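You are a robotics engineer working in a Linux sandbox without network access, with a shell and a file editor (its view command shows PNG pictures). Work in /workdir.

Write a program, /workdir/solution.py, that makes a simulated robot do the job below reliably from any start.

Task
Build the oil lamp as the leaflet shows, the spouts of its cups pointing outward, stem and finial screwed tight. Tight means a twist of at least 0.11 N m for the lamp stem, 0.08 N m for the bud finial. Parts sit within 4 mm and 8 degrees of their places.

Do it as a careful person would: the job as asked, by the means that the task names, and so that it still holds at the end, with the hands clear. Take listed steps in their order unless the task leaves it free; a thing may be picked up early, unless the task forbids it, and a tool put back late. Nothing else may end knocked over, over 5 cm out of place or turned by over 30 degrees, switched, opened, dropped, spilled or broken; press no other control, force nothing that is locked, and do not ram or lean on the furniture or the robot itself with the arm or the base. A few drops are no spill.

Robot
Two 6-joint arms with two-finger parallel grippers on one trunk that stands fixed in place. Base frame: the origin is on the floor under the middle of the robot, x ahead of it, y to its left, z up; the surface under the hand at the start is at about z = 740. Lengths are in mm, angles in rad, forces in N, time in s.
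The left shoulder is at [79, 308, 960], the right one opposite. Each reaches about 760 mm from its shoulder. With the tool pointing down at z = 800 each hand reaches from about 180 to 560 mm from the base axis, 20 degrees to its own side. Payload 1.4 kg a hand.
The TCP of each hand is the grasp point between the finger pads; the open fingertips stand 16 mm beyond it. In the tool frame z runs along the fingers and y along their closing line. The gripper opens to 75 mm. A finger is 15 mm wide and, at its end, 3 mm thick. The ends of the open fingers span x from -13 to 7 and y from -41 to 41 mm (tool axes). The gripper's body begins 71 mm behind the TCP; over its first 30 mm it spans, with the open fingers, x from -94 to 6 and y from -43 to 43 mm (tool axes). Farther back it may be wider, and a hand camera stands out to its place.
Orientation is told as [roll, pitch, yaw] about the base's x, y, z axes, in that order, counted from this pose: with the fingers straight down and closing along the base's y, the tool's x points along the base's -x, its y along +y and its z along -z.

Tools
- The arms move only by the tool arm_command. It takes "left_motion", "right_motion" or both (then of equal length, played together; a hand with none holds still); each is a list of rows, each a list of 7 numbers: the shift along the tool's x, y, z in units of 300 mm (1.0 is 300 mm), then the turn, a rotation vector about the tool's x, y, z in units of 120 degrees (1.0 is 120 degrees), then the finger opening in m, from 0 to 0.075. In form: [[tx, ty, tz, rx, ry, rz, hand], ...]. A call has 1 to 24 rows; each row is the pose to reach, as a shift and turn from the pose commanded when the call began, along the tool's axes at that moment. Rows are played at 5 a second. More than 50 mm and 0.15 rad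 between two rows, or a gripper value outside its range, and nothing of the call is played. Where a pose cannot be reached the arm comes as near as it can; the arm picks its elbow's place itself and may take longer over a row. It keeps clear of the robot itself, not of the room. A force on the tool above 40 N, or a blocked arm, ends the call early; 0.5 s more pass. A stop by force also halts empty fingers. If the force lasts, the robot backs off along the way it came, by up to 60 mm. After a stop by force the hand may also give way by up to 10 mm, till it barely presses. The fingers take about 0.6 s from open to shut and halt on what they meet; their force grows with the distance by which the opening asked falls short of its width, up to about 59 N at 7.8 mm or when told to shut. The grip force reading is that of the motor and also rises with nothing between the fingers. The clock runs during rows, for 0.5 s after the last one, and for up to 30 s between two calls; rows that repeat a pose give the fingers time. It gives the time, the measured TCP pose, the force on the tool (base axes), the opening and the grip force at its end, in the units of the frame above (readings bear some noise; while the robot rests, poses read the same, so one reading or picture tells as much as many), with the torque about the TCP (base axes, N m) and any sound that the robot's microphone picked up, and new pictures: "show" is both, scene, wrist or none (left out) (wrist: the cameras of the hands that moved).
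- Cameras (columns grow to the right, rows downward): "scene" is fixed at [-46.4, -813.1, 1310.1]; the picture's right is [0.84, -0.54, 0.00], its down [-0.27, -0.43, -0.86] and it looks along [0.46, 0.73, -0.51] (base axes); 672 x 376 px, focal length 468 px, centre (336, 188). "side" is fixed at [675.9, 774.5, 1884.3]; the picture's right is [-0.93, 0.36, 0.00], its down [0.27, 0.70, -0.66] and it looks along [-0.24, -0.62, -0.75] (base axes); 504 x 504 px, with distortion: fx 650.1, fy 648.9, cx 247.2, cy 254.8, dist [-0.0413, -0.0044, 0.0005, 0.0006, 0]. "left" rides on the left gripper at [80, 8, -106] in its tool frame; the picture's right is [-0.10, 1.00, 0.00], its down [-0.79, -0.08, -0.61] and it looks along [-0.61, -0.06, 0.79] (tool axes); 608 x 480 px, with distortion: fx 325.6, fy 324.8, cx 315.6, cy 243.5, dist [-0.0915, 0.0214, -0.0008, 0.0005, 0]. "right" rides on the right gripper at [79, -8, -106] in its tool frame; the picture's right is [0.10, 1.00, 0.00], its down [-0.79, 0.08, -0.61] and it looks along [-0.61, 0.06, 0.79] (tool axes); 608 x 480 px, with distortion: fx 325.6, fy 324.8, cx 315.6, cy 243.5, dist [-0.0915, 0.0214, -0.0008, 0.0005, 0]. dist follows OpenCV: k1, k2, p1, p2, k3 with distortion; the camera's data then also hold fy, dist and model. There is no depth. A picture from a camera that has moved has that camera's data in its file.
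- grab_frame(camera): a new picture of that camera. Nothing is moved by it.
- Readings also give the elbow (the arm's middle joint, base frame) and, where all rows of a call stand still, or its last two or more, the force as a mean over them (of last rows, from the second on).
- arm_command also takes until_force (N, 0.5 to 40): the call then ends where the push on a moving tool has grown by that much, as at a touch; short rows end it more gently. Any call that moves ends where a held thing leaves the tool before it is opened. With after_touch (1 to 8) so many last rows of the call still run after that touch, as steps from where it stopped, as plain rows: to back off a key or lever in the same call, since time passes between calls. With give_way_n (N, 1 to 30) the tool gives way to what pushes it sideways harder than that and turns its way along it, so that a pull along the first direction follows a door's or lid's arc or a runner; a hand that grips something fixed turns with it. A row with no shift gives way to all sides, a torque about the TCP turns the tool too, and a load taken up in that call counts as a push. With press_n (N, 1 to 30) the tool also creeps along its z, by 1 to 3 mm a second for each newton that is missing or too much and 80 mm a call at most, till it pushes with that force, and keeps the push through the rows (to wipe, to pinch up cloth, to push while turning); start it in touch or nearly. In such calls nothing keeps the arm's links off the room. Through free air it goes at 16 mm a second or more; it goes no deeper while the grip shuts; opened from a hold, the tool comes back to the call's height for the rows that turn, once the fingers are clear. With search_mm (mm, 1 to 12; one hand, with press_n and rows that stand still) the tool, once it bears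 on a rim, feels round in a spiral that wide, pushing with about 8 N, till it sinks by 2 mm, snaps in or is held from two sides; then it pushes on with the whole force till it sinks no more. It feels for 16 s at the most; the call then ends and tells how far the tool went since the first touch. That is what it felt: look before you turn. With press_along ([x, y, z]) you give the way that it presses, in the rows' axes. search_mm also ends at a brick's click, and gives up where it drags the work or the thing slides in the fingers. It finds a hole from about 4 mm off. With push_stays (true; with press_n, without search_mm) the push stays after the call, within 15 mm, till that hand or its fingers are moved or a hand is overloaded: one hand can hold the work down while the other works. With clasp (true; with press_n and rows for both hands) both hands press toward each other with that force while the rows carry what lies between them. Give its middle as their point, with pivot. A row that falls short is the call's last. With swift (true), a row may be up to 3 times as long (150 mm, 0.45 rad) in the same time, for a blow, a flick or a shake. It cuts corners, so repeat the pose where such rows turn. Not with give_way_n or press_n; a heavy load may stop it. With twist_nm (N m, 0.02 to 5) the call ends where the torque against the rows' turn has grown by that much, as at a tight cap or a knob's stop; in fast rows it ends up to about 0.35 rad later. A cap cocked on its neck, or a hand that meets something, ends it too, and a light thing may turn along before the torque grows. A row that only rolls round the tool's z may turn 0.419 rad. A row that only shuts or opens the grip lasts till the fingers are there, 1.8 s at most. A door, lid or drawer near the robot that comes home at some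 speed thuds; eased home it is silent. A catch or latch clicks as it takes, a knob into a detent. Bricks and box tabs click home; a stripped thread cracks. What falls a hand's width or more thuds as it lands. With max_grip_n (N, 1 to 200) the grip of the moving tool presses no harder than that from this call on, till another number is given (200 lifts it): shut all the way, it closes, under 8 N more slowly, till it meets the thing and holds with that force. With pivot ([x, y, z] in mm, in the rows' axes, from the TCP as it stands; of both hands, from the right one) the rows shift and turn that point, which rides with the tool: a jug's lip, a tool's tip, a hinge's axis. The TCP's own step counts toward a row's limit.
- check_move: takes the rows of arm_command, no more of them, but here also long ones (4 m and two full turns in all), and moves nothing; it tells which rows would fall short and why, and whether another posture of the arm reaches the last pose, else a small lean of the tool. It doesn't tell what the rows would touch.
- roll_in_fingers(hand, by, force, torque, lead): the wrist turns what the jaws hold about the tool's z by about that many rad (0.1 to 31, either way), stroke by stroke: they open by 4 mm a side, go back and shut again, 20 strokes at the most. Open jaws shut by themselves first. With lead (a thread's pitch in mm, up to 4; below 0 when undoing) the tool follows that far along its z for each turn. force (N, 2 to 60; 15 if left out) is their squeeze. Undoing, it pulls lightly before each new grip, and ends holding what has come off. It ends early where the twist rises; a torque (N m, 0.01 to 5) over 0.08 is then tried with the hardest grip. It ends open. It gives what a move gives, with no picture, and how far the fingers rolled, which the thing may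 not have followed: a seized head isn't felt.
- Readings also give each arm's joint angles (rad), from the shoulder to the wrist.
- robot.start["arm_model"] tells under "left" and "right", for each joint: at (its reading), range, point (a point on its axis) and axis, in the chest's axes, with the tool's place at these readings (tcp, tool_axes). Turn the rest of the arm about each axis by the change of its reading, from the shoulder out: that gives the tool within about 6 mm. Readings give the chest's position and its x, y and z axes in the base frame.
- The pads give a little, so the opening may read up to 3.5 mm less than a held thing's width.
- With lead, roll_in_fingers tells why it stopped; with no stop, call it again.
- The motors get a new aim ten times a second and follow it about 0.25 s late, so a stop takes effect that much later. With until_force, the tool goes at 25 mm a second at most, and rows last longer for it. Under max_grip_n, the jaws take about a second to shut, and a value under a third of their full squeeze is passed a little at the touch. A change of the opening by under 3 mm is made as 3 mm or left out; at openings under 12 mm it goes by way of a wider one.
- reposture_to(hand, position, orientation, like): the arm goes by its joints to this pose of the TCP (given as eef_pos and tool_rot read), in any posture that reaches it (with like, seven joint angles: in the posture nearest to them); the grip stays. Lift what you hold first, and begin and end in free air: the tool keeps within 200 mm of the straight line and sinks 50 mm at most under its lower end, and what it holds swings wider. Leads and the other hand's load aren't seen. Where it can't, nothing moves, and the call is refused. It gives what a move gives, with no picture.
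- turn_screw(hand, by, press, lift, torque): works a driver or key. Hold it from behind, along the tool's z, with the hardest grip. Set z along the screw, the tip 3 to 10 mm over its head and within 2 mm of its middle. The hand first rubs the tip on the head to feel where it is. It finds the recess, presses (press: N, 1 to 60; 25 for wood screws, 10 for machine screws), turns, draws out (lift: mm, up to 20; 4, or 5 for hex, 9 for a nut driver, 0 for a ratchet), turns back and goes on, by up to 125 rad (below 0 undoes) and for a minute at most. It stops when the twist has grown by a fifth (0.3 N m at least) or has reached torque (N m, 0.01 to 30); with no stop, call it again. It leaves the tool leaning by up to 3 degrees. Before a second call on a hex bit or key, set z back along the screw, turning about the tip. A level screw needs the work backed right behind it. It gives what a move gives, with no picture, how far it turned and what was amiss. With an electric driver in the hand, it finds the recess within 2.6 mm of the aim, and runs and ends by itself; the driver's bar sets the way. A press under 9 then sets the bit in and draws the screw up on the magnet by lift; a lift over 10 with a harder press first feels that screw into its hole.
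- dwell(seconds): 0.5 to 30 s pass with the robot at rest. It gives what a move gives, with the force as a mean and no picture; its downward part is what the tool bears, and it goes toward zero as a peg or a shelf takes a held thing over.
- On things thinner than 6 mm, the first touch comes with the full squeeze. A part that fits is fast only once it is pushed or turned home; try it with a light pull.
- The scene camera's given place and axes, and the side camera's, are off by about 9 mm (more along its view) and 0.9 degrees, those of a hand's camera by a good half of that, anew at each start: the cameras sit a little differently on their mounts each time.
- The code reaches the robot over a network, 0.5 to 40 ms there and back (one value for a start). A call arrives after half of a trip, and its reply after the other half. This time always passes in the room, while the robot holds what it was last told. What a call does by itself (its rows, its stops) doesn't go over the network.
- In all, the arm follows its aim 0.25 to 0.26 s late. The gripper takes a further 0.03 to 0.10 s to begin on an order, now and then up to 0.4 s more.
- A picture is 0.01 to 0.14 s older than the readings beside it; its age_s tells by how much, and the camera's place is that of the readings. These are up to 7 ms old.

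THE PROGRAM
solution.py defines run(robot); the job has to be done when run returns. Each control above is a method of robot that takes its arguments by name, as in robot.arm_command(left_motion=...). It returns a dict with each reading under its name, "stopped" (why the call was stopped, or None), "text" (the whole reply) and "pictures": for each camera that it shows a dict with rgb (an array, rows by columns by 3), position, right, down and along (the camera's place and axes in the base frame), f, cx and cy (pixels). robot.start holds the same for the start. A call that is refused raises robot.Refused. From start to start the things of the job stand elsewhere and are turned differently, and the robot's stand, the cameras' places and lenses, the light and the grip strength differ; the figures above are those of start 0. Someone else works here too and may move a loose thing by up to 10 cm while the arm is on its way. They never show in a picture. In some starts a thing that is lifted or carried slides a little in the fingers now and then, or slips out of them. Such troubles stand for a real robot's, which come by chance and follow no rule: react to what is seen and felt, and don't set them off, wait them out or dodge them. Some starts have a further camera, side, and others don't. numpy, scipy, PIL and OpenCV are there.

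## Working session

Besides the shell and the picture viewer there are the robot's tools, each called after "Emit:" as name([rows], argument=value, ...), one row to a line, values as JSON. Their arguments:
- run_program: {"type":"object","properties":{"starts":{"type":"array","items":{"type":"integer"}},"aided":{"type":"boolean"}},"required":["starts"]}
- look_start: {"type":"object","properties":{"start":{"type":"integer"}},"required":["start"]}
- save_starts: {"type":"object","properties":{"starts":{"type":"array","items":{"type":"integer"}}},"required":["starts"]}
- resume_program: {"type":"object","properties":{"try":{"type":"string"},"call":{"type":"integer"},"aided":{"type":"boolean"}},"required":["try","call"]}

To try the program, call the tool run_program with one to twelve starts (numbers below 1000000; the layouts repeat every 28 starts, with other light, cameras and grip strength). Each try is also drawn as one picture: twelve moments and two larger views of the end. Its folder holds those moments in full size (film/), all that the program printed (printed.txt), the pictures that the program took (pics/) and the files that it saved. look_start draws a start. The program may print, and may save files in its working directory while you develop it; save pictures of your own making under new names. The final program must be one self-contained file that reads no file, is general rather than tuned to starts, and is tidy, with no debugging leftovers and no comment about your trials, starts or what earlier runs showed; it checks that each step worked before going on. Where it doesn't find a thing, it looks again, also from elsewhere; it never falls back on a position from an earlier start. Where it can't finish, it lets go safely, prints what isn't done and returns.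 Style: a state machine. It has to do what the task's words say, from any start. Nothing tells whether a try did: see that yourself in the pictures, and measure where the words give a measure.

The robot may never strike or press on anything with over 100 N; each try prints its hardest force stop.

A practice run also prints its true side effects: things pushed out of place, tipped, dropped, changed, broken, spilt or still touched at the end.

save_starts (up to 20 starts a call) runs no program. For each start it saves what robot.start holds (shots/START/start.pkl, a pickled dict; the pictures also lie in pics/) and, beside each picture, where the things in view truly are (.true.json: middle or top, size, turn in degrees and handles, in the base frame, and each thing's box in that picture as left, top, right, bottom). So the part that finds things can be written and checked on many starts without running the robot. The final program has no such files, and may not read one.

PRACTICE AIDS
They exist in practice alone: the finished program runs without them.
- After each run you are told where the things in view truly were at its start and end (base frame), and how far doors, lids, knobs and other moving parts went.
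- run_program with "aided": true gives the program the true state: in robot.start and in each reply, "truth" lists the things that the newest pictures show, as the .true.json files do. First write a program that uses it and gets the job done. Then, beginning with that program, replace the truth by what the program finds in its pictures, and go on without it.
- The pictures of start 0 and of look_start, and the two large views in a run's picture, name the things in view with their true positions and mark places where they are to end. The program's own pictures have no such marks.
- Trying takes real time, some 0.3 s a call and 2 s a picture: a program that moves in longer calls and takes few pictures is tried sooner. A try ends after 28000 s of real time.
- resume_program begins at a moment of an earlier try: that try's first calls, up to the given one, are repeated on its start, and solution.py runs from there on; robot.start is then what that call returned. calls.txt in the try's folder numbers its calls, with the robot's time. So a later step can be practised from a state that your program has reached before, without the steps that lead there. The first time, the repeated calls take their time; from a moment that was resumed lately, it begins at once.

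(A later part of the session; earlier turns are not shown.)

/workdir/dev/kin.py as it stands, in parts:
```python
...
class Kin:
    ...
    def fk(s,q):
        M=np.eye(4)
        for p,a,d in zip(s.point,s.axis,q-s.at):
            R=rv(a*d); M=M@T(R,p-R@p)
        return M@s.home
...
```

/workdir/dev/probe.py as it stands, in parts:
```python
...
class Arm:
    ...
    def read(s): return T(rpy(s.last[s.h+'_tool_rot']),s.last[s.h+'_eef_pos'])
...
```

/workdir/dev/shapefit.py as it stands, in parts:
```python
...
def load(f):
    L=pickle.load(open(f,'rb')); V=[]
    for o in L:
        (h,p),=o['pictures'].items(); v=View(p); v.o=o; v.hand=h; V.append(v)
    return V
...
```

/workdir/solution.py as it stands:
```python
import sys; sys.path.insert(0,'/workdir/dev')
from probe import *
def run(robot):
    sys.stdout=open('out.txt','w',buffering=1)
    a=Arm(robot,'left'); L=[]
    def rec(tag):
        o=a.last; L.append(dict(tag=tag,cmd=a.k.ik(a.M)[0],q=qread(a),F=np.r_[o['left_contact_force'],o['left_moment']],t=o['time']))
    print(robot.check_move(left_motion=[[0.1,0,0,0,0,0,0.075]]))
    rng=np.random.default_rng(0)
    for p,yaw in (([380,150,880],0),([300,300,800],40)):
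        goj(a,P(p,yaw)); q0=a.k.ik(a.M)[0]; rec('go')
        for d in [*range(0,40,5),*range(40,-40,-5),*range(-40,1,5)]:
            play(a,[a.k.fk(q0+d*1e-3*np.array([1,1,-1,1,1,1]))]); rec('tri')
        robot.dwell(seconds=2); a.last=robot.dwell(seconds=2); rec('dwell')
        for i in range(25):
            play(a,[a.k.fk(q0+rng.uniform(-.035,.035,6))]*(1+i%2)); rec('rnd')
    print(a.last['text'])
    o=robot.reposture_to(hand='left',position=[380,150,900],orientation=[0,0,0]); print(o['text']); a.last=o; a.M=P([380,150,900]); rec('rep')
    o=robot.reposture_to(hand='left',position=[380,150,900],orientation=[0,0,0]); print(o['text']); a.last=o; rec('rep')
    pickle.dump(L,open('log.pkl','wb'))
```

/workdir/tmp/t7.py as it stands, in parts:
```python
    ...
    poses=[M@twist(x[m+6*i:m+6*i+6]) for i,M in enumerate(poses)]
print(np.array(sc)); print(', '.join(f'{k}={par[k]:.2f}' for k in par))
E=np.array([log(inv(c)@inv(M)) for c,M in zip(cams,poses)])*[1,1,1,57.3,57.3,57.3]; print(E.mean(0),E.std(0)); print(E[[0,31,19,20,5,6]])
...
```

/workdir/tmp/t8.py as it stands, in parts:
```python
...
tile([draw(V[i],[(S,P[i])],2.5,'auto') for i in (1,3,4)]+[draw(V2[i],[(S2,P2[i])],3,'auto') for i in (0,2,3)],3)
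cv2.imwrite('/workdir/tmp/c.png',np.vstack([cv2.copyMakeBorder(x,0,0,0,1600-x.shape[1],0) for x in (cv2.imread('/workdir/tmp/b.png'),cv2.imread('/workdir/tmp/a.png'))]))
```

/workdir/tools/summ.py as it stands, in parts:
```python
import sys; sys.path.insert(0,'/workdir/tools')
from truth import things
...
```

```bash
cd /workdir && cut -c1-900 runs/012_start1/out.txt; cat > tmp/t11.py <<'E'
import sys; sys.path.insert(0,'/workdir/dev')
from probe import *
for s in (1,3):
    L=pickle.load(open(f'/workdir/runs/012_start{s}/log.pkl','rb'))
    st=pickle.load(open(f'/workdir/shots/{s}/start.pkl','rb')); k=Kin(st['arm_model']['left'],np.array([0,0,960.]))
    def J(q):
        M=k.fk(q); return np.array([np.r_[(k.fk(q+e*1e-5)[:3,3]-M[:3,3])/1e-2,Rot.from_matrix(k.fk(q+e*1e-5)[:3,:3]@M[:3,:3].T).as_rotvec()/1e-5] for e in np.eye(6)])
    q0=L[0]['cmd']; E=[];Tq=[]
    for i,x in enumerate(L):
        tau=J(x['q'])@x['F']; E.append(x['cmd']-x['q']); Tq.append(tau)
        if s==1 and i<61 or i>len(L)-3: print(x['tag'],((x['cmd']-q0)*1e3).round().astype(int),((x['q']-q0)*1e3).round(1),((x['cmd']-x['q'])*1e3).round(1),tau)
    E=np.array(E[:-2]);Tq=np.array(Tq[:-2])
    print('kp',[np.polyfit(E[:,j],Tq[:,j],1).round(2) for j in range(6)])
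    for h in (slice(0,60),slice(60,120)): print('range',(E[h].min(0)*1e3),(E[h].max(0)*1e3))
E
python tmp/t11.py
```

```text
{'stopped': None, 'text': 'every row is in reach', 'every row is in reach': '', 'pictures': {}}
time: 103.7
left_eef_pos: [303.0, 299.5, 803.7]
left_tool_rot: [-0.002, -0.005, 0.707]
left_contact_force: [-1.8, -0.6, -0.2]
left_moment: [-0.06, -0.06, -0.03]
left_opening: 75.0
left_gripper_force: 0.1
left_joint angles: [-0.099, 0.271, 0.0, 2.281, 0.585, 1.573, 0.607]
left_elbow: [150.1, 309.0, 1213.9]
right_eef_pos: [285.8, -420.8, 978.2]
right_tool_rot: [-0.004, 0.021, -0.011]
right_contact_force: [-0.1, -0.5, -0.6]
right_moment: [0.03, 0.0, -0.03]
right_opening: 75.0
right_gripper_force: 0.0
right_joint angles: [-0.415, 0.106, 0.0, 1.724, 1.328, 1.583, -0.405]
right_elbow: [104.0, -318.9, 1222.0]
left joints allow a turn about the tool's z of: [2.793, -1.396]
chest position: [0.1, -0.1, 959.8]
chest axes: [[1.0, 0.0, 0.0], [0.0, 1.0, 0.0], [0.0, 0.0, 1.0]]
time: 104.9
left_eef_pos: [387.3, 143.6, 903.4]
left_tool_rot: [-0.025, -0.051, 0.016]
left_contact_force: [-2.7, 2.0, -1.2]
left_moment: [-0.04, -0.06, 0.05]
left_opening: 75.0
left_gripper_force: 0.1
left_joint angles: [0.396, 0.478, 0.0, 1.527, 1.08, 1.567, 0.41]
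left_elbow: [191.0, 245.0, 1194.1]
right_eef_pos: [285.7, -420.9, 978.2]
right_tool_rot: [-0.004, 0.021, -0.011]
right_contact_force: [-0.5, 0.3, -0.4]
right_moment: [0.02, 0.0, -0.03]
right_opening: 75.0
right_gripper_force: 0.1
right_joint angles: [-0.415, 0.106, 0.0, 1.724, 1.328, 1.583, -0.405]
right_elbow: [104.0, -318.9, 1222.0]
chest position: [0.1, -0.1, 959.8]
chest axes: [[1.0, -0.0001, 0.0], [0.0001, 1.0, -0.0001], [0.0, 0.0001, 1.0]]
time: 105.6
left_eef_pos: [379.3, 147.5, 902.5]
left_tool_rot: [-0.009, -0.012, 0.003]
left_contact_force: [-4.4, 0.7, -0.2]
left_moment: [-0.01, -0.05, 0.03]
left_opening: 75.0
left_gripper_force: 0.0
left_joint angles: [0.396, 0.485, 0.0, 1.527, 1.115, 1.567, 0.4]
left_elbow: [191.9, 244.9, 1193.9]
right_eef_pos: [285.7, -420.9, 978.2]
right_tool_rot: [-0.004, 0.021, -0.011]
right_contact_force: [-0.2, 0.4, -0.5]
right_moment: [0.01, 0.0, -0.01]
right_opening: 75.0
right_gripper_force: 0.0
right_joint angles: [-0.415, 0.106, 0.0, 1.724, 1.328, 1.583, -0.405]
right_elbow: [104.0, -318.9, 1222.0]
chest position: [0.1, -0.1, 959.8]
chest axes: [[1.0, 0.0, 0.0], [0.0, 1.0, 0.0], [0.0, 0.0, 1.0]]
go [0 0 0 0 0 0] [ -4.1 -17.7  13.9  18.3   4.  -14.1] [  4.1  17.7 -13.9 -18.3  -4.   14.1] [-0.05  0.23  1.11  0.91  0.1  -0.08]
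tri [0 0 0 0 0 0] [ -3.9 -17.6  13.6  18.4   3.9 -13.9] [  3.9  17.6 -13.6 -18.4  -3.9  13.9] [ 0.07  0.87  1.59  0.93  0.01 -0.07]
tri [ 5  5 -5  5  5  5] [ -4.5 -17.8  11.8  17.    3.2 -11.5] [  9.5  22.8 -16.7 -12.    1.8  16.5] [-0.19  0.49  1.64  1.28  0.16 -0.19]
tri [ 10  10 -10  10  10  10] [ -0.7 -12.    4.1  18.9   3.1  -5.7] [ 10.7  22.  -14.1  -8.8   6.9  15.7] [ 0.06  0.8   1.75  1.11  0.05 -0.13]
tri [ 15  15 -15  15  15  15] [ 5.1 -2.6 -1.8 19.7  5.5  3.1] [  9.9  17.6 -13.2  -4.7   9.5  11.9] [-0.07 -0.05  1.01  1.01  0.04 -0.13]
tri [ 20  20 -20  20  20  20] [ 10.7   7.2 -12.7  22.8   7.9   5.6] [ 9.4 12.7 -7.3 -2.8 12.1 14.4] [-0.13  0.6   1.24  0.74  0.1  -0.15]
tri [ 25  25 -25  25  25  25] [ 16.8   6.7 -11.7  20.4  13.   14.8] [  8.2  18.3 -13.3   4.6  12.   10.2] [-0.49  0.8   1.49  0.86  0.25 -0.15]
tri [ 30  30 -30  30  30  30] [ 21.2   6.2 -12.2  21.5  18.3  18.3] [  8.8  23.7 -17.8   8.5  11.7  11.7] [-0.17  0.33  1.13  0.84  0.13 -0.16]
tri [ 35  35 -35  35  35  35] [ 28.5  20.6 -27.3  29.7  24.8  26.6] [ 6.5 14.4 -7.7  5.3 10.2  8.4] [-0.07  0.3   1.26  0.98  0.05 -0.15]
tri [ 40  40 -40  40  40  40] [ 28.5  20.8 -27.8  31.4  25.3  28.6] [ 11.6  19.1 -12.2   8.6  14.8  11.5] [-0.21  0.2   0.78  0.58  0.1  -0.07]
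tri [ 35  35 -35  35  35  35] [ 28.1  21.  -28.1  31.5  25.3  28.2] [ 6.9 14.  -6.9  3.5  9.7  6.8] [-0.27  0.28  0.94  0.69  0.11 -0.11]
tri [ 30  30 -30  30  30  30] [ 27.8  20.8 -28.5  30.7  24.8  27.9] [ 2.2  9.1 -1.5 -0.7  5.2  2.1] [-0.04  0.3   0.43  0.19  0.02 -0.06]
tri [ 25  25 -25  25  25  25] [ 24.3  19.8 -26.9  27.5  23.7  28.4] [ 0.7  5.2  1.9 -2.5  1.3 -3.4] [-0.09  0.02  0.27  0.28  0.04 -0.02]
tri [ 20  20 -20  20  20  20] [ 23.   19.8 -26.5  27.1  23.8  27.1] [-2.9  0.2  6.5 -7.1 -3.8 -7. ] [ 0.2   0.04  0.27  0.23 -0.13  0.  ]
tri [ 15  15 -15  15  15  15] [ 21.2  19.1 -25.9  26.3  22.   26.3] [ -6.2  -4.2  10.9 -11.3  -6.9 -11.3] [ 0.41 -0.4  -0.68 -0.34 -0.22  0.1 ]
tri [ 10  10 -10  10  10  10] [ 15.9  19.3 -21.7  20.4  18.3  25.9] [ -5.8  -9.3  11.7 -10.3  -8.3 -15.9] [ 0.28 -0.6  -1.09 -0.57 -0.15  0.13]
tri [ 5  5 -5  5  5  5] [ 11.4  18.8 -21.3  19.9  15.3  16.4] [ -6.3 -13.9  16.3 -14.9 -10.3 -11.4] [ 0.06 -0.25 -0.88 -0.63 -0.03  0.11]
tri [0 0 0 0 0 0] [  8.8  18.6 -12.7  15.3  13.7  15.8] [ -8.7 -18.6  12.7 -15.2 -13.7 -15.7] [ 0.28 -0.3  -1.19 -0.91 -0.17  0.14]
tri [-5 -5  5 -5 -5 -5] [ 2.9 16.7 -9.9 10.7  5.7  5.9] [ -7.9 -21.8  14.9 -15.7 -10.7 -10.9] [-0.05 -0.55 -1.61 -1.14 -0.03  0.14]
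tri [-10 -10  10 -10 -10 -10] [-2.5 15.5 -0.6  1.5  2.9  4.5] [ -7.5 -25.5  10.5 -11.4 -12.9 -14.4] [ 0.01 -0.56 -1.48 -0.99 -0.05  0.12]
tri [-15 -15  15 -15 -15 -15] [-4.9 15.2 -0.4  1.  -1.1 -1.9] [-10.1 -30.3  15.4 -15.9 -13.9 -13. ] [ 0.53  0.17 -0.98 -1.04 -0.24  0.16]
tri [-20 -20  20 -20 -20 -20] [-15.2   8.8   3.2  -4.2 -12.8  -6.2] [ -4.8 -28.8  16.8 -15.7  -7.2 -13.8] [-0.11 -0.27 -1.27 -0.99  0.02  0.11]
tri [-25 -25  25 -25 -25 -25] [-17.7   5.3   8.5 -10.6 -16.3 -12.6] [ -7.3 -30.3  16.5 -14.3  -8.7 -12.3] [-0.03 -0.3  -1.38 -1.09  0.01  0.11]
tri [-30 -30  30 -30 -30 -30] [-22.8  -0.2  12.2 -12.8 -21.2 -15.7] [ -7.2 -29.8  17.8 -17.2  -8.8 -14.2] [ 0.17 -0.22 -1.41 -1.15 -0.11  0.16]
tri [-35 -35  35 -35 -35 -35] [-27.6  -2.1  15.2 -15.5 -25.8 -23.5] [ -7.4 -32.9  19.8 -19.5  -9.2 -11.5] [ 0.05 -0.25 -1.23 -0.98 -0.04  0.15]
tri [-40 -40  40 -40 -40 -40] [-33.2 -10.5  19.5 -21.9 -28.2 -25.1] [ -6.7 -29.5  20.5 -18.  -11.8 -14.9] [ 0.02 -0.47 -1.72 -1.28 -0.04  0.15]
tri [-35 -35  35 -35 -35 -35] [-33.2 -12.2  22.5 -27.3 -31.  -30. ] [ -1.8 -22.9  12.5  -7.6  -4.   -5. ] [ 0.07  0.03 -1.05 -1.    0.03  0.1 ]
tri [-30 -30  30 -30 -30 -30] [-31.1 -13.9  25.9 -28.7 -30.  -28. ] [  1.1 -16.1   4.   -1.2   0.   -2. ] [ 0.15 -0.12 -0.66 -0.55 -0.07  0.06]
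tri [-25 -25  25 -25 -25 -25] [-27.1 -12.6  24.8 -27.  -27.6 -26.9] [  2.1 -12.5   0.2   2.    2.6   2. ] [-0.21  0.21 -0.03 -0.18  0.11 -0.05]
tri [-20 -20  20 -20 -20 -20] [-26.3 -14.   27.  -29.7 -26.8 -26.2] [ 6.3 -6.1 -7.   9.7  6.8  6.2] [-0.22  0.43  0.2  -0.15  0.15 -0.06]
tri [-15 -15  15 -15 -15 -15] [-23.1 -12.5  24.  -26.9 -26.2 -26. ] [ 8.1 -2.6 -9.1 12.  11.2 11. ] [-0.08  0.3   0.16 -0.08  0.08 -0.07]
tri [-10 -10  10 -10 -10 -10] [-18.2 -12.3  24.9 -19.1 -22.2 -20.1] [  8.2   2.3 -14.9   9.1  12.2  10.1] [-0.09  0.52  1.31  0.84  0.09 -0.19]
tri [-5 -5  5 -5 -5 -5] [-15.  -12.   23.2 -16.2 -18.4 -17.9] [ 10.    7.  -18.2  11.2  13.4  12.9] [-0.21  0.38  0.96  0.64  0.12 -0.11]
tri [0 0 0 0 0 0] [ -9.8 -11.2   8.6  -6.1 -13.8 -14.8] [ 9.9 11.2 -8.6  6.1 13.8 14.8] [-0.41  0.28  0.78  0.52  0.2  -0.14]
dwell [0 0 0 0 0 0] [ -8.4 -12.1   9.1  -6.1  -9.3  -9.3] [ 8.4 12.  -9.1  6.2  9.3  9.4] [ 0.09  0.37  0.98  0.66  0.01 -0.12]
rnd [ 10 -16 -32 -34  22  29] [ -2.6 -12.6 -15.  -21.1   5.3   6.9] [ 12.2  -3.6 -17.1 -12.7  16.6  22. ] [-0.03  0.56  0.85  0.52  0.04 -0.11]
rnd [  7  16   3  30  22 -35] [ -1.2   0.9 -11.1  21.7  10.5 -22.2] [  8.7  15.1  14.1   8.8  11.6 -12.6] [ 0.15 -0.16  0.05  0.16 -0.07  0.03]
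rnd [ 25 -33  16 -23  25   3] [ 19.6  -9.5  17.7 -12.1  14.5 -11.4] [  5.5 -23.2  -1.6 -10.6  10.9  14.3] [-0.32 -0.43 -1.4  -0.99  0.12 -0.  ]
rnd [-14  -5 -33 -26  12  10] [ -6.8 -11.6  -9.8 -23.6  14.3   1.8] [ -7.2   6.1 -23.3  -2.6  -2.4   8.5] [ 0.13  0.23  0.58  0.4  -0.04 -0.08]
rnd [ 8 -8 35 34 13 11] [-0.1 -9.5 21.8 18.1 13.4  0.8] [ 8.2  1.3 13.  15.6 -0.4  9.7] [ 0.06 -0.02  0.14  0.12 -0.01 -0.05]
rnd [ 13  -8 -26  16   2 -13] [  6.4 -11.8 -19.6  20.3   9.9  -2.6] [  6.8   3.9  -5.9  -4.8  -8.1 -10.7] [-0.1  -0.01  0.61  0.62  0.06  0.01]
rnd [ -1  27  30 -10   5 -12] [ 2.7 12.9 17.4  6.6 10.8 -2.4] [ -3.7  14.4  13.  -16.5  -5.8 -10. ] [-0.03 -0.29 -0.37 -0.06  0.01  0.  ]
rnd [  7 -11  -8  27 -19   9] [ 6.8 10.8  3.2 19.2 -6.2  1.6] [ -0.2 -22.2 -10.8   8.1 -12.9   7. ] [-0.06  0.54  0.49  0.05  0.13 -0.07]
rnd [-29  23  20 -18  26 -31] [-21.7  13.2   3.1   5.6  11.7 -12.8] [ -7.4  10.1  17.  -23.8  14.6 -18.1] [-0.02 -0.24  0.08  0.27 -0.14  0.06]
rnd [-11 -25  -3  21 -19 -31] [-15.5   7.    2.5  16.5 -10.2 -19.6] [  4.  -31.5  -6.    4.3  -8.7 -11.8] [ 0.28  0.63  0.09 -0.42 -0.09  0.03]
rnd [ -7 -21 -29   6 -14  12] [-11.8   7.7 -23.8  14.1 -10.   -1.8] [  5.2 -28.9  -4.8  -8.4  -4.1  13.9] [-0.04  0.65  0.08 -0.35  0.12 -0.08]
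rnd [-21  31  -9 -28   9  30] [-18.   17.9 -22.7  -8.2   0.2  19.9] [ -3.   13.   13.3 -19.4   8.8  10. ] [ 0.04  0.03  0.6   0.6  -0.06 -0.08]
rnd [-4 32  0 -5  8 35] [-12.4  16.8 -15.3  -7.7  -1.7  22.6] [ 8.3 14.9 15.3  2.5 10.1 12.1] [ 0.12  0.07  0.26  0.17 -0.05 -0.06]
rnd [31 -3 18  0  2 20] [26.8 14.5 14.3 -6.8 -2.  20.7] [  4.6 -17.4   3.8   6.7   4.   -0.7] [-0.21 -0.36 -1.48 -1.2   0.02  0.07]
rnd [ -6  16  15  30 -27  16] [ -0.8  15.6  14.1  16.2 -12.4  21.8] [ -5.2   0.7   0.7  14.1 -14.5  -5.7] [ 0.33 -0.18 -0.39 -0.29 -0.17  0.09]
rnd [ 30  33 -34  25  34  32] [ 23.   17.5 -27.5  22.   19.8  25. ] [ 7.  15.2 -6.5  3.5 13.9  7. ] [ 0.16  0.82  1.56  0.92 -0.06 -0.09]
rnd [-25  33  27  23  -1 -19] [-18.6  19.1  13.8  23.2  12.4   3.9] [ -5.9  14.   13.5  -0.6 -13.8 -22.7] [-0.02 -0.56 -0.4   0.   -0.08  0.05]
rnd [ 21  30 -16   3  -4  30] [18.6 18.1 -3.8 12.5  1.5 16.5] [  2.6  11.5 -12.6  -9.7  -5.5  13.7] [-0.03  0.46  1.12  0.79  0.13 -0.12]
rnd [-32  16   8 -33  15 -34] [-30.2  17.5  -3.  -21.4   7.  -18.2] [ -1.9  -1.3  11.  -11.5   8.3 -15.6] [ 0.17 -0.58 -0.89 -0.39 -0.15  0.1 ]
rnd [ 18   1  30 -30  24 -30] [ 15.5  16.8  11.5 -22.3  12.7 -21.5] [  2.6 -15.9  18.5  -8.   11.2  -8.9] [-0.01 -0.44 -1.06 -0.68 -0.05  0.05]
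rnd [-11  -5  33   4 -17 -18] [ -3.6  16.8  11.8  -0.3  -4.6 -19.7] [ -7.3 -21.7  20.8   4.7 -12.3   1.7] [-0.05 -0.13 -1.09 -0.97  0.02  0.07]
rnd [ 27 -19 -26 -15   6   4] [ 16.    8.2 -27.4  -1.1  -4.9 -12. ] [ 11.2 -27.4   1.1 -13.7  10.9  15.8] [-0.08  0.18 -0.32 -0.43  0.02  0.01]
rnd [ 22   4 -15  -6  22   9] [ 16.3   7.9 -23.9  -2.3  10.7  -2.8] [ 5.4 -3.7  9.1 -3.8 11.6 11.7] [ 0.14  0.21  0.32  0.14 -0.06 -0.05]
rnd [ 32  -9   4   7  24 -25] [ 22.2   8.1 -12.5   4.2  13.  -12.8] [ 10.  -17.3  16.2   2.5  11.4 -12. ] [-0.4  -0.17 -1.14 -1.    0.14  0.06]
rnd [ -7  29 -32  23  -6  23] [ -2.8   8.4 -16.9  13.2   3.5   2.2] [ -3.8  20.2 -15.1   9.5  -9.4  20.9] [ 0.05  0.5   1.43  1.02  0.03 -0.11]
go [-494 -243  725 -483    0  204] [-496.6 -232.6  719.2 -467.2    4.1  184.4] [  2.7 -10.2   6.2 -15.4  -4.1  19.8] [ 0.1  -0.01 -0.57 -0.46 -0.    0.01]
rep [  0 -19 -53  72   0   0] [  5.2 -41.2 -40.5  25.   -2.5  20.6] [ -5.2  22.6 -12.6  46.8   2.5 -20.6] [-0.28  0.52  1.14  0.69  0.14 -0.04]
rep [  0 -19 -53  72   0   0] [  4.7 -33.6 -42.8  61.8  -3.6   7.7] [ -4.7  14.9 -10.3  10.    3.6  -7.7] [ 0.42  0.27  1.25  0.99 -0.16 -0.  ]
kp [array([-12.83,   0.  ]), array([9.15, 0.07]), array([-65.2 ,   0.03]), array([28.98,  0.09]), array([4.18, 0.01]), array([-6.67, -0.  ])]
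range [-10.08 -32.9  -23.25 -23.78 -14.5  -22.66] [12.21 23.7  20.79 15.59 16.62 21.97]
range [-12.53 -23.23 -17.72 -20.64 -14.85 -20.3 ] [16.   19.04 17.86 17.02 14.84 20.07]
rep [  0 -19 -53  72   0   0] [  7.2 -40.1 -44.2  32.   -2.1  24.7] [ -7.2  21.4  -8.9  39.8   2.1 -24.7] [ 0.15  0.17  1.19  1.   -0.07  0.01]
rep [  0 -19 -53  72   0   0] [  7.4 -34.9 -43.2  67.9  -1.1  12.4] [ -7.4  16.2  -9.9   3.9   1.1 -12.4] [ 0.54  0.45  1.5   1.11 -0.26  0.04]
kp [array([-11.02,  -0.03]), array([6.91, 0.08]), array([-61.84,  -0.06]), array([29.87, -0.02]), array([0.81, 0.01]), array([-6.58,  0.  ])]
range [-11.13 -31.37 -28.02 -20.28 -15.29 -19.04] [10.7  25.58 21.21 23.39 16.45 16.46]
range [-15.48 -27.73 -14.81 -18.49 -19.52 -17.55] [ 9.11 20.77 18.5  16.82 19.12 21.39]
```

```bash
mkdir -p /workdir/src && cd /workdir && cat > src/10_geometry.py <<'E'
"""Builds the five-armed brass oil lamp.

The hand cameras find the parts by matching meshes to the edges in their pictures. The same
matching calibrates both arms, and lines a held part up with its place. Lengths are in mm,
angles in rad; poses are 4x4 matrices in the robot's base frame unless they are named otherwise.
"""
import itertools
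from collections import namedtuple

import cv2
import numpy as np
from scipy.optimize import least_squares
from scipy.spatial.transform import Rotation

RNG = np.random.default_rng(1)
X, Y, Z = np.eye(3)
DEG = np.pi / 180


# ---------------------------------------------------------------------------------------------
# Geometry
# ---------------------------------------------------------------------------------------------

def norm(v):
    return np.linalg.norm(v, axis=-1)


def unit(v):
    return v / (norm(v)[..., None] + 1e-12)


def wrap(angle, period=2 * np.pi):
    return (angle + period / 2) % period - period / 2


def heading(v):
    return np.arctan2(v[..., 1], v[..., 0])


def toward(angle):
    return np.stack([np.cos(angle), np.sin(angle), np.zeros_like(angle)], -1)


def frame(rotation=np.eye(3), position=(0, 0, 0)):
    rotation, position = np.asarray(rotation), np.asarray(position)
    pose = np.zeros(np.broadcast_shapes(rotation.shape[:-2], position.shape[:-1]) + (4, 4))
    pose[..., :3, :3], pose[..., :3, 3], pose[..., 3, 3] = rotation, position, 1
    return pose


def shift(*offset):
    return frame(position=offset[0] if len(offset) == 1 else offset)


def turn(vector, about=(0, 0, 0)):
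    """Rotation by a rotation vector round a point."""
    rotation = Rotation.from_rotvec(vector).as_matrix()
    return frame(rotation, about - rotation @ np.asarray(about, float))


def spin(angle):
    return turn(np.multiply.outer(angle, Z))


def inv(pose):
    back = np.swapaxes(pose[..., :3, :3], -1, -2)
    return frame(back, -(back @ pose[..., :3, 3:])[..., 0])


def apply(pose, points):
    return np.asarray(points) @ np.swapaxes(pose[..., :3, :3], -1, -2) + (
        pose[..., None, :3, 3] if pose.ndim > 2 and np.ndim(points) > 1 else pose[..., :3, 3])


def nudge(step):
    """Pose of a small step: a shift and a rotation vector."""
    step = np.asarray(step, float)
    return frame(Rotation.from_rotvec(step[..., 3:]).as_matrix(), step[..., :3])


def step_of(pose):
    return np.concatenate([pose[..., :3, 3], Rotation.from_matrix(pose[..., :3, :3]).as_rotvec()], -1)


def lean_of(pose):
    """Angle between a pose's z axis and the vertical."""
    return np.arccos(np.clip(pose[..., 2, 2], -1, 1))


def freedom(shifts, turns, axes=np.eye(4)):
    """Likely small steps of a body (6 x n): along and round the given axes, in the body's frame."""
    rotation, origin = axes[:3, :3], axes[:3, 3]
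    basis = np.block([[rotation, np.cross(origin, rotation.T).T], [np.zeros((3, 3)), rotation]])
    size = np.r_[np.broadcast_to(shifts, 3), np.broadcast_to(turns, 3)]
    return (basis * size)[:, size > 0]


E
cat > src/20_mesh.py <<'E'
# ---------------------------------------------------------------------------------------------
# Meshes
# ---------------------------------------------------------------------------------------------

def loft(rings, cap=False):
    """Skin over rings of points that run counter-clockwise as seen from the last ring."""
    rings = np.asarray(rings, float)
    count, size = rings.shape[:2]
    i, j = np.mgrid[:count - 1, :size]
    a, b = i * size + j, i * size + (j + 1) % size
    faces = [np.stack(corners, -1).reshape(-1, 3) for corners in ((a, b, b + size), (a, b + size, a + size))]
    if cap:
        k = np.arange(1, size - 1)
        faces += [np.c_[0 * k, k + 1, k], np.c_[0 * k, k, k + 1] + (count - 1) * size]
    return rings.reshape(-1, 3), np.concatenate(faces)


def lathe(profile, sides=32, at=(0, 0, 0)):
    """Turned body from a profile of (radius, height)."""
    around = toward(np.arange(sides) * 2 * np.pi / sides)
    return loft([max(r, 0.01) * around + z * Z + at for r, z in profile])


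def rectangle(x0, x1, half_width, z):
    return np.array([[x0, -half_width, z], [x1, -half_width, z], [x1, half_width, z], [x0, half_width, z]])


def block(x0, x1, half_width, z0, z1):
    return loft([rectangle(x0, x1, half_width, z0), rectangle(x0, x1, half_width, z1)], cap=True)


def ribbon(path, thickness, width):
    """Bar of rectangular section along a path in the xz plane."""
    path = np.insert(np.asarray(path, float), 1, 0, axis=1)
    across = np.cross(unit(np.gradient(path, axis=0)), Y) * np.reshape(thickness, (-1, 1)) / 2
    side = Y * width / 2
    return loft(np.stack([path - across - side, path - across + side,
                          path + across + side, path + across - side], 1), cap=True)


class Shape:
    """Triangle mesh that tells which of its edges show from a viewpoint."""

    def __init__(self, meshes, lines=(), crease=55, brass=True):
        starts = np.cumsum([0] + [len(points) for points, _ in meshes])
        self.points = np.concatenate([points for points, _ in meshes])
        self.faces = np.concatenate([faces + start for (_, faces), start in zip(meshes, starts)])
        self.lines = np.array(lines, float).reshape(-1, 2, 3)
        self.brass = brass
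        self.centre = (self.points.min(0) + self.points.max(0)) / 2
        self.radius = norm(self.points - self.centre).max()
        corners = self.points[self.faces]
        self.normals = unit(np.cross(corners[:, 1] - corners[:, 0], corners[:, 2] - corners[:, 0]))
        self.levels = (self.normals * corners[:, 0]).sum(1)
        edges = np.sort(np.stack([self.faces, np.roll(self.faces, -1, 1)], -1).reshape(-1, 2), 1)
        order = np.lexsort(edges.T)
        shared = np.flatnonzero((np.diff(edges[order], axis=0) == 0).all(1))
        sides = np.c_[order[shared], order[shared + 1]] // 3
        bend = np.prod(self.normals[sides], axis=1).sum(1)
        bent = bend < 0.9999
        self.edges, self.sides = edges[order[shared[bent]]], sides[bent]
        self.sharp = bend[bent] < np.cos(crease * DEG)

    def outline(self, eye, spacing):
        """Points on silhouettes and creases, the edges' directions, and silhouettes' outward normals."""
        a, b = (self.normals @ eye > self.levels)[self.sides].T
        shown = np.flatnonzero((a != b) | (a & self.sharp))
        ends = np.concatenate([self.points[self.edges[shown]], self.lines])
        outward = np.concatenate([self.normals[self.sides[shown]].sum(1) * (a != b)[shown, None],
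                                  np.zeros((len(self.lines), 3))])
        along, ray = ends[:, 1] - ends[:, 0], ends.mean(1) - eye
        size = norm(np.cross(along, ray)) / (ray * ray).sum(1) / spacing
        total = np.cumsum(size)
        marks = np.arange(0.5, total[-1])
        i = np.searchsorted(total, marks)
        part = 1 - (total[i] - marks) / size[i]
        self.src = (np.r_[shown, -1 - np.arange(len(self.lines))][i], part)  #DEV
        return ends[i, 0] + along[i] * part[:, None], unit(along[i]), outward[i]

    def hides(self, eye, points, depth=0.35):
        """Which of the points lie behind the mesh."""
        facing = self.normals @ eye > self.levels
        corners = (self.points[self.faces[facing]] - eye).astype(np.float32)
        rays = (points - eye).astype(np.float32)
        hit = points @ self.normals[facing].T < self.levels[facing] - depth
        for i in range(3):
            hit &= rays @ np.cross(corners[:, i], corners[:, (i + 1) % 3]).T <= 0
        return hit.any(1)


E
cat > src/30_vision.py <<'E'
# ---------------------------------------------------------------------------------------------
# Matching meshes to pictures
# ---------------------------------------------------------------------------------------------

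Fit = namedtuple("Fit", "pose score information count")


class View:
    """A picture with its camera model and the camera's pose."""

    def __init__(self, picture, pose=None):
        self.rgb = picture["rgb"]
        self.size = np.array(self.rgb.shape[1::-1])
        self.focal = np.array([picture["f"], picture.get("fy", picture["f"])])
        self.middle = np.array([picture["cx"], picture["cy"]]) - 0.5
        self.dist = np.array(picture.get("dist", np.zeros(5)), float)
        axes = Rotation.from_matrix(np.c_[picture["right"], picture["down"], picture["along"]])
        self.given = frame(axes.as_matrix(), picture["position"])
        self.pose = self.given if pose is None else pose
        self.blockers = []
        self.last_row = self.size[1]
        colour = self.rgb.astype(np.float32)
        soft = cv2.GaussianBlur(colour, (0, 0), 0.7)
        self.yellow = np.log((soft[..., 1] + 10) / (soft[..., 2] + 10))
        self.glare = np.clip((soft[..., :2].min(2) - 205) / 30, 0, 1)
        yellow = np.minimum(self.yellow + 0.5 * self.glare, 0.5)
        self.features = np.dstack([cv2.GaussianBlur(16 * np.sqrt(colour + 8), (0, 0), 0.7), 130 * yellow])

    def pixels(self, local):
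        """Pixels of points given in the camera's frame."""
        depth = np.maximum(local[..., 2], 1)
        x, y = local[..., 0] / depth, local[..., 1] / depth
        k1, k2, p1, p2, k3 = self.dist
        r = np.minimum(x * x + y * y, 4)
        gain = 1 + r * (k1 + r * (k2 + r * k3))
        return np.stack([x * gain + 2 * p1 * x * y + p2 * (r + 2 * x * x),
                         y * gain + 2 * p2 * x * y + p1 * (r + 2 * y * y)], -1) * self.focal + self.middle

    def project(self, points):
        return self.pixels(apply(inv(self.pose), points))

    def inside(self, pixels, margin=4):
        return (pixels > margin).all(-1) & (pixels < [self.size[0] - 1 - margin, self.last_row - 1 - margin]).all(-1)

    def on_plane(self, pixels, z):
        """Where the rays through these pixels meet a level plane."""
        matrix = np.r_[np.c_[np.diag(self.focal), self.middle], [Z]]
        flat = cv2.undistortPoints(np.array(pixels, float).reshape(-1, 1, 2), matrix, self.dist)[:, 0]
        rays = np.c_[flat, np.ones(len(flat))] @ self.pose[:3, :3].T
        return self.pose[:3, 3] + rays * (z - self.pose[2, 3]) / np.minimum(rays[:, 2:], -0.02)


class Contour:
    """The edges of a shape that a view should show, and the picture's edges near them."""

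    def __init__(self, view, shape, pose, others=(), spacing=3):
        self.view, self.local = view, inv(view.pose) @ pose
        eye = inv(self.local)[:3, 3]
        points, along, outward = shape.outline(eye, spacing / view.focal[0])
        seen = apply(self.local, points)
        keep = (seen[:, 2] > 20) & view.inside(view.pixels(seen))
        keep[keep] = ~shape.hides(eye, points[keep])
        self.wanted = len(points) * keep.sum() / max(view.inside(view.pixels(seen)).sum(), 1)
        for other, place in [*view.blockers, *others]:
            back = inv(place)
            keep[keep] = ~other.hides(apply(back, view.pose[:3, 3]), apply(back @ pose, points[keep]))
        self.src = (shape.src[0][keep], shape.src[1][keep])  #DEV
        self.points, self.seen = points[keep], seen[keep]
        self.pixels = view.pixels(self.seen)
        self.normals = unit(self.motion(along[keep])) @ [[0, -1], [1, 0]]
        side = (self.motion(outward[keep]) * self.normals).sum(1)
        self.normals[side < 0] *= -1
        self.rim = (side != 0) & shape.brass

    def __len__(self):
        return len(self.points)

    def motion(self, directions):
        return (self.view.pixels(self.seen + 0.01 * directions @ self.local[:3, :3].T) - self.pixels) / 0.01

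    def jacobian(self):
        """Pixels across the edge for each unit of a small step of the shape."""
        slide = np.stack([(self.motion(axis) * self.normals).sum(1) for axis in (X, Y, Z)], 1)
        return np.c_[slide, np.cross(self.points, slide)]

    def edges(self, reach):
        """Offsets and weights of the picture's edges across the contour; brass ending counts most."""
        offsets = np.arange(-reach - 0.5, reach + 0.75, 0.5)
        grid = self.pixels[:, None] + offsets[:, None] * self.normals[:, None]
        sideways = (self.normals @ [[0, 1], [-1, 0]])[:, None]
        values = sum(cv2.remap(self.view.features, (grid + k * sideways).astype(np.float32), None,
                               cv2.INTER_LINEAR, borderMode=cv2.BORDER_REPLICATE) for k in (-1.2, 0, 1.2)) / 3
        slope = values[:, 2:] - values[:, :-2]
        fading = np.maximum(-slope[..., 3], 0) * self.rim[:, None]
        strength = np.hypot(norm(slope[..., :3]), fading)
        a, b, c, fading = strength[:, :-2], strength[:, 1:-1], strength[:, 2:], fading[:, 1:-1]
        peak = (b > a) & (b >= c)
        offsets = offsets[2:-2] + 0.25 * peak * (a - c) / np.minimum(a - 2 * b + c, -1e-6)
        plain = np.where(self.rim[:, None], 0.6, 1)
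        weights = peak * b * b / (b * b + 100) * (plain + (1 - plain) * fading ** 2 / (fading ** 2 + 64))
        best = np.argsort(-weights, 1)[:, :max(4, int(0.8 * reach))]
        return np.take_along_axis(offsets, best, 1), np.take_along_axis(weights, best, 1)


def nearest_edges(offsets, weights, guess, blur):
    """Expected offset of each contour point, and how far it can be trusted."""
    likely = weights * np.exp(-0.5 * ((offsets - guess[:, None]) / blur) ** 2)
    total = likely.sum(1)
    trust = total / (total + 0.15) * np.minimum(2 * likely.max(1) + 0.2, 1)
    return (likely * offsets).sum(1) / (total + 1e-9), 0.3 * trust / blur ** 2


def agreement(offsets, weights, guess=0, blur=0.8):
    return (weights * np.exp(-0.5 * ((offsets - np.reshape(guess, (-1, 1))) / blur) ** 2)).max(1)


def search(contours, modes):
    """Best mix of the modes for the contours, by a swarm that narrows step by step."""
    effect = np.concatenate([c.jacobian() for c in contours]) @ modes
    reach = float(np.clip(np.ceil(2.5 * norm(effect).max()), 5, 45))
    offsets, weights = (np.concatenate(part).astype(np.float32) for part in zip(*(c.edges(reach) for c in contours)))
    grid = np.arange(-reach, reach + 0.1, 0.25, dtype=np.float32)
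    rows = np.arange(len(effect), dtype=np.int32) * len(grid)
    size = modes.shape[1]
    shake = np.linalg.cholesky(np.linalg.inv(effect.T @ effect / len(effect) + 4 * np.eye(size)))
    swarm = RNG.normal(size=(min(3000, 40 * 3 ** size), size))
    for blur, keep, children in ((2.0, 80, 10), (1.4, 50, 10), (1.0, 25, 14), (0.8, 8, 25), (0.7, 1, 0)):
        table = (weights[..., None] * np.exp(-0.5 * ((offsets[..., None] - grid) / blur) ** 2)).max(1)
        table[:, [0, -1]] = 0
        for spread in (0.5, 0.35):
            moved = swarm.astype(np.float32) @ effect.T.astype(np.float32)
            cells = np.clip((moved + reach) * 4 + 0.5, 0, len(grid) - 1).astype(np.int32) + rows
            merit = table.ravel()[cells].mean(1) - 0.004 * (swarm ** 2).sum(1)
            swarm = swarm[np.argsort(-merit)[:keep]]
            jitter = RNG.normal(size=(len(swarm) * children, size)) @ shake.T * blur * spread
            swarm = np.concatenate([swarm, np.repeat(swarm, children, 0) + jitter])
    return swarm[0]


def fit(view, shape, guess, modes, others=(), searches=1):
    """Pose of a shape near a guess, where modes (see freedom) tell how far off the guess may be."""
    mix = np.zeros(modes.shape[1])
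    for attempt in range(searches):
        contour = Contour(view, shape, guess @ nudge(modes @ mix), others, 4)
        if len(contour) >= 10:
            mix += search([contour], modes / 2 ** attempt) / 2 ** attempt
    for blur in (1.2, 0.9, 0.7):
        contour = Contour(view, shape, guess @ nudge(modes @ mix), others)
        if len(contour) < 10:
            return Fit(guess, 0.0, np.zeros((6, 6)), 0)
        offsets, weights = contour.edges(4)
        jacobian = contour.jacobian()
        effect, change = jacobian @ modes, np.zeros(len(mix))
        for _ in range(6):
            wanted, trust = nearest_edges(offsets, weights, effect @ change, blur)
            change = np.linalg.solve((effect.T * trust) @ effect + np.eye(len(mix)), effect.T @ (trust * wanted) - mix)
        mix += change
    score = agreement(offsets, weights, effect @ change).mean()
    return Fit(guess @ nudge(modes @ mix), score, (jacobian.T * trust) @ jacobian, len(contour))


E
cat > tools/build.py <<'E'
import glob,sys,re
src=''.join(open(f).read() for f in sorted(glob.glob('/workdir/src/*.py')))
open('/workdir/dev/lamp.py','w').write(src)
if 'final' in sys.argv:
    out=''.join(l for l in src.splitlines(True) if not l.rstrip().endswith('#DEV'))
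    open('/workdir/solution.py','w').write(out.rstrip()+'\n')
E
cat > dev/dv.py <<'E'
import sys,pickle,inspect,os,time,json
sys.path.insert(0,'/workdir/tools')
from lamp import *
np.set_printoptions(precision=2,suppress=True,linewidth=200)
COL=[(255,255,0),(0,255,0),(255,0,255),(255,80,0),(0,160,255)]
def draw(view,items,sc=3,crop=None,px=2):
    im=cv2.resize(view.rgb[:,:,::-1],None,fx=sc,fy=sc,interpolation=cv2.INTER_CUBIC); U=[]
    for k,(shape,M) in enumerate(items):
        uv=Contour(view,shape,M,[o for j,o in enumerate(items) if j!=k],px).pixels; U.append(uv)
        for u in (uv+0.5)*sc-0.5: im[int(round(u[1])),int(round(u[0]))]=COL[k%5]
    if isinstance(crop,str):
        u=U[0] if crop=='auto' else np.concatenate(U)
        crop=[*np.maximum(u.min(0)-12,0).astype(int),*(u.max(0)+12).astype(int)] if len(u) else None
    if crop is not None: im=im[int(crop[1]*sc):int(crop[3]*sc),int(crop[0]*sc):int(crop[2]*sc)]
    return im
def label(im,t):
    im=im.copy(); cv2.putText(im,str(t),(3,12),0,0.42,(0,255,255)); return im
def tile(ims,cols,out='/workdir/tmp/a.png'):
    rows=[]
    for i in range(0,len(ims),cols):
        h=max(x.shape[0] for x in ims[i:i+cols]); rows.append(np.hstack([cv2.copyMakeBorder(x,0,h-x.shape[0]+2,0,2,0) for x in ims[i:i+cols]]))
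    w=max(r.shape[1] for r in rows); cv2.imwrite(out,np.vstack([cv2.copyMakeBorder(r,0,0,0,w-r.shape[1],0) for r in rows]))
def slab(view,M,x0,x1,z0,z1,sc=8,face=True,y=0,gain=1.0):
    if face: M=M@spin(heading(apply(inv(M),view.pose[:3,3]))+np.pi/2)
    A,B=np.meshgrid(np.arange(x0,x1,1/sc),np.arange(z1,z0,-1/sc))
    uv=view.project(apply(M,np.stack([A,0*A+y,B],-1)))
    im=np.clip(cv2.remap(view.rgb[:,:,::-1],uv.astype(np.float32),None,cv2.INTER_CUBIC)*float(gain),0,255).astype(np.uint8)
    for x in range(int(np.ceil(x0/5))*5,int(x1),5):
        for z in range(int(np.ceil(z0/5))*5,int(z1),5):
            cv2.circle(im,(int((x-x0)*sc),int((z1-z)*sc)),1,(255,255,0) if x%10==0 and z%10==0 else (255,0,0),-1)
            if x==int(np.ceil(x0/5))*5 and z%10==0: cv2.putText(im,str(z),(0,int((z1-z)*sc)+4),0,0.4,(0,255,255))
        if x%10==0: cv2.putText(im,str(x),(int((x-x0)*sc)-8,im.shape[0]-4),0,0.4,(0,255,255))
    return im
def refine(build,par,views,poses,fixed=(),sigs=(2,1.5,1,1,0.8,0.7,0.7),others=None,sd=2,prior=(30,30,30,.3,.3,.3),quiet=False):
    par=dict(par); names=[k for k in par if k not in fixed]; poses=list(poses); p0=np.array([par[k] for k in names],float); m=len(names)
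    for sig in sigs:
        S=build(**par); dS=[build(**{**par,k:par[k]+0.01}) for k in names]
        dV=np.array([(d.points-S.points)/0.01 for d in dS]); dL=np.array([(d.lines-S.lines)/0.01 for d in dS]); rows=[]
        for i,(v,M) in enumerate(zip(views,poses)):
            c=Contour(v,S,M,others[i] if others else (),2); k,u=c.src
            seg=np.zeros((m,len(k),2,3)); seg[:,k>=0]=dV[:,S.edges[k[k>=0]]]
            if (k<0).any(): seg[:,k<0]=dL[:,-1-k[k<0]]
            dP=seg[:,:,0]*(1-u[:,None])+seg[:,:,1]*u[:,None]; J=c.jacobian()
            rows.append((np.c_[(dP*J[None,:,:3]).sum(2).T,J],*c.edges(2.5*sig+2)))
        x=np.zeros(m+6*len(views)); cur=np.array([par[k] for k in names],float)
        for it in range(5):
            A=np.diag(np.r_[np.ones(m)/sd**2,np.tile(1/np.array(prior,float)**2,len(views))]); b=np.zeros(len(x)); b[:m]=(p0-cur)/sd**2; sc=[]
            for i,(J,pos,w) in enumerate(rows):
                ix=np.r_[:m,m+6*i:m+6*i+6]; r=J@x[ix]; d,k=nearest_edges(pos,w,r,sig)
                A[np.ix_(ix,ix)]+=(J.T*k)@J; b[ix]+=J.T@(k*d); sc.append(agreement(pos,w,r).mean())
            x=np.linalg.solve(A,b)
        for j,k in enumerate(names): par[k]=par[k]+x[j]
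        poses=[M@nudge(x[m+6*i:m+6*i+6]) for i,M in enumerate(poses)]
    if not quiet: print('scores',np.array(sc)); print(', '.join(f'{k}={par[k]:.2f}' for k in par)); print('sd',np.sqrt(np.diag(np.linalg.inv(A)))[:m])
    return par,poses
def load(f):
    V=[]
    for o in pickle.load(open(f,'rb')):
        (h,p),=o['pictures'].items(); v=View(p); v.o=o; v.hand=h; V.append(v)
    return V
def defaults(f): return {k:v.default for k,v in inspect.signature(f).parameters.items()}
def seek(v,S,M,sh=6,tu=.04,others=()):
    return max((fit(v,S,M,freedom(sh,tu,shift(S.centre)),others,2) for k in range(3)),key=lambda f:f.score).pose
E
python tools/build.py
cat > tmp/t12.py <<'E'
import sys; sys.path.insert(0,'/workdir/dev')
from dv import *
from scipy.interpolate import CubicSpline
A=load('/workdir/data/close0.pkl')
def arm(th=8.4,w=7.6,x1=17,x2=25,z2=1.0,x3=31,z3=-7.5,x4=39,z4=-16.5,x5=52,z5=-20.2,x6=66,z6=-15.5,x7=74,z7=-6,px=77,pz=4.5,pt=2,pr=11,pw=3.5,ph=13.5,sx=51.5,sz=-9.5,sr=7.5,sw=7,si=4.3,L=88):
    k=np.array([[x1,th/2],[x2,z2],[x3,z3],[x4,z4],[x5,z5],[x6,z6],[x7,z7],[px-0.7,pz-pt]])
    sp=CubicSpline(np.arange(8),k,bc_type=((1,[8,0]),(2,[0,0])))
    path=np.r_[[[0,th/2],[x1-3,th/2]],sp(np.arange(0,7.01,1/3))]
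    ring=lathe([(si,-sw/2),(sr,-sw/2),(sr,sw/2),(si,sw/2),(si,-sw/2)],20)
    return Shape([ribbon(path,th,w),(apply(shift(sx,0,sz)@turn(X*np.pi/2),ring[0]),ring[1]),
       lathe([(0,pz-pt-2),(5,pz-pt-2),(L-px,pz-pt),(L-px,pz),(0,pz)],24,at=(px,0,0)),block(px-pw,px+pw,pw,pz,ph)])
par=defaults(arm); S=arm(); V=A[27:36]
P=[]
for v in V:
    t=time.time(); P.append(seek(v,S,shift(360,234,785)@turn(Y*2*DEG),7,.03)); print(step_of(P[-1]),time.time()-t)
par,P=refine(arm,par,V,P,fixed=['L','pr'],prior=(30,30,30,.02,.02,.02)); S=arm(**par)
print(np.array([step_of(p) for p in P]))
tile([draw(v,[(S,p)],2.5,'auto') for v,p in zip(V,P)],3)
E
python tmp/t12.py
```

```text
[358.16 238.64 777.88  -0.01   0.01  -0.01] 0.16732025146484375
[360.02 238.53 780.2    0.05  -0.02  -0.01] 0.15892601013183594
[359.98 238.08 780.48  -0.01   0.02   0.01] 0.17686080932617188
[358.47 237.77 783.26   0.02   0.    -0.03] 0.10584163665771484
[356.62 237.8  787.68   0.04   0.06  -0.02] 0.11644482612609863
[362.47 239.85 786.19   0.04   0.    -0.04] 0.10678577423095703
[357.62 233.93 782.17   0.04   0.03  -0.01] 0.13666462898254395
[363.26 237.59 781.48   0.04  -0.03  -0.02] 0.1347496509552002
[355.65 239.41 788.85   0.05   0.07  -0.03] 0.0939626693725586
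scores [0.5  0.58 0.52 0.4  0.62 0.59 0.54 0.58 0.64]
th=8.17, w=8.19, x1=15.20, x2=24.09, z2=0.95, x3=29.52, z3=-7.04, x4=38.85, z4=-17.17, x5=52.47, z5=-20.22, x6=65.87, z6=-16.24, x7=75.26, z7=-5.87, px=76.97, pz=5.64, pt=1.99, pr=11.00, pw=3.25, ph=14.24, sx=52.04, sz=-9.99, sr=7.64, sw=8.29, si=4.24, L=88.00
sd [0.06 0.06 0.59 0.42 0.36 0.61 0.97 0.67 0.45 1.11 0.28 0.8  0.58 0.32 0.72 0.04 0.33 0.1  0.04 0.34 0.1  0.24 0.06 0.11 0.29]
[[358.08 234.29 776.39   0.02   0.02  -0.02]
 [360.82 235.98 778.93   0.03   0.01  -0.02]
 [362.42 233.68 778.46   0.04   0.01   0.02]
 [354.78 237.41 785.05   0.02   0.03  -0.02]
 [357.91 237.54 783.04   0.04   0.03  -0.02]
 [362.8  237.5  782.88   0.03   0.    -0.03]
 [357.85 235.34 780.24   0.06   0.02  -0.02]
 [362.79 236.55 781.12   0.02   0.    -0.03]
 [356.55 239.13 781.91   0.04   0.02  -0.03]]
```

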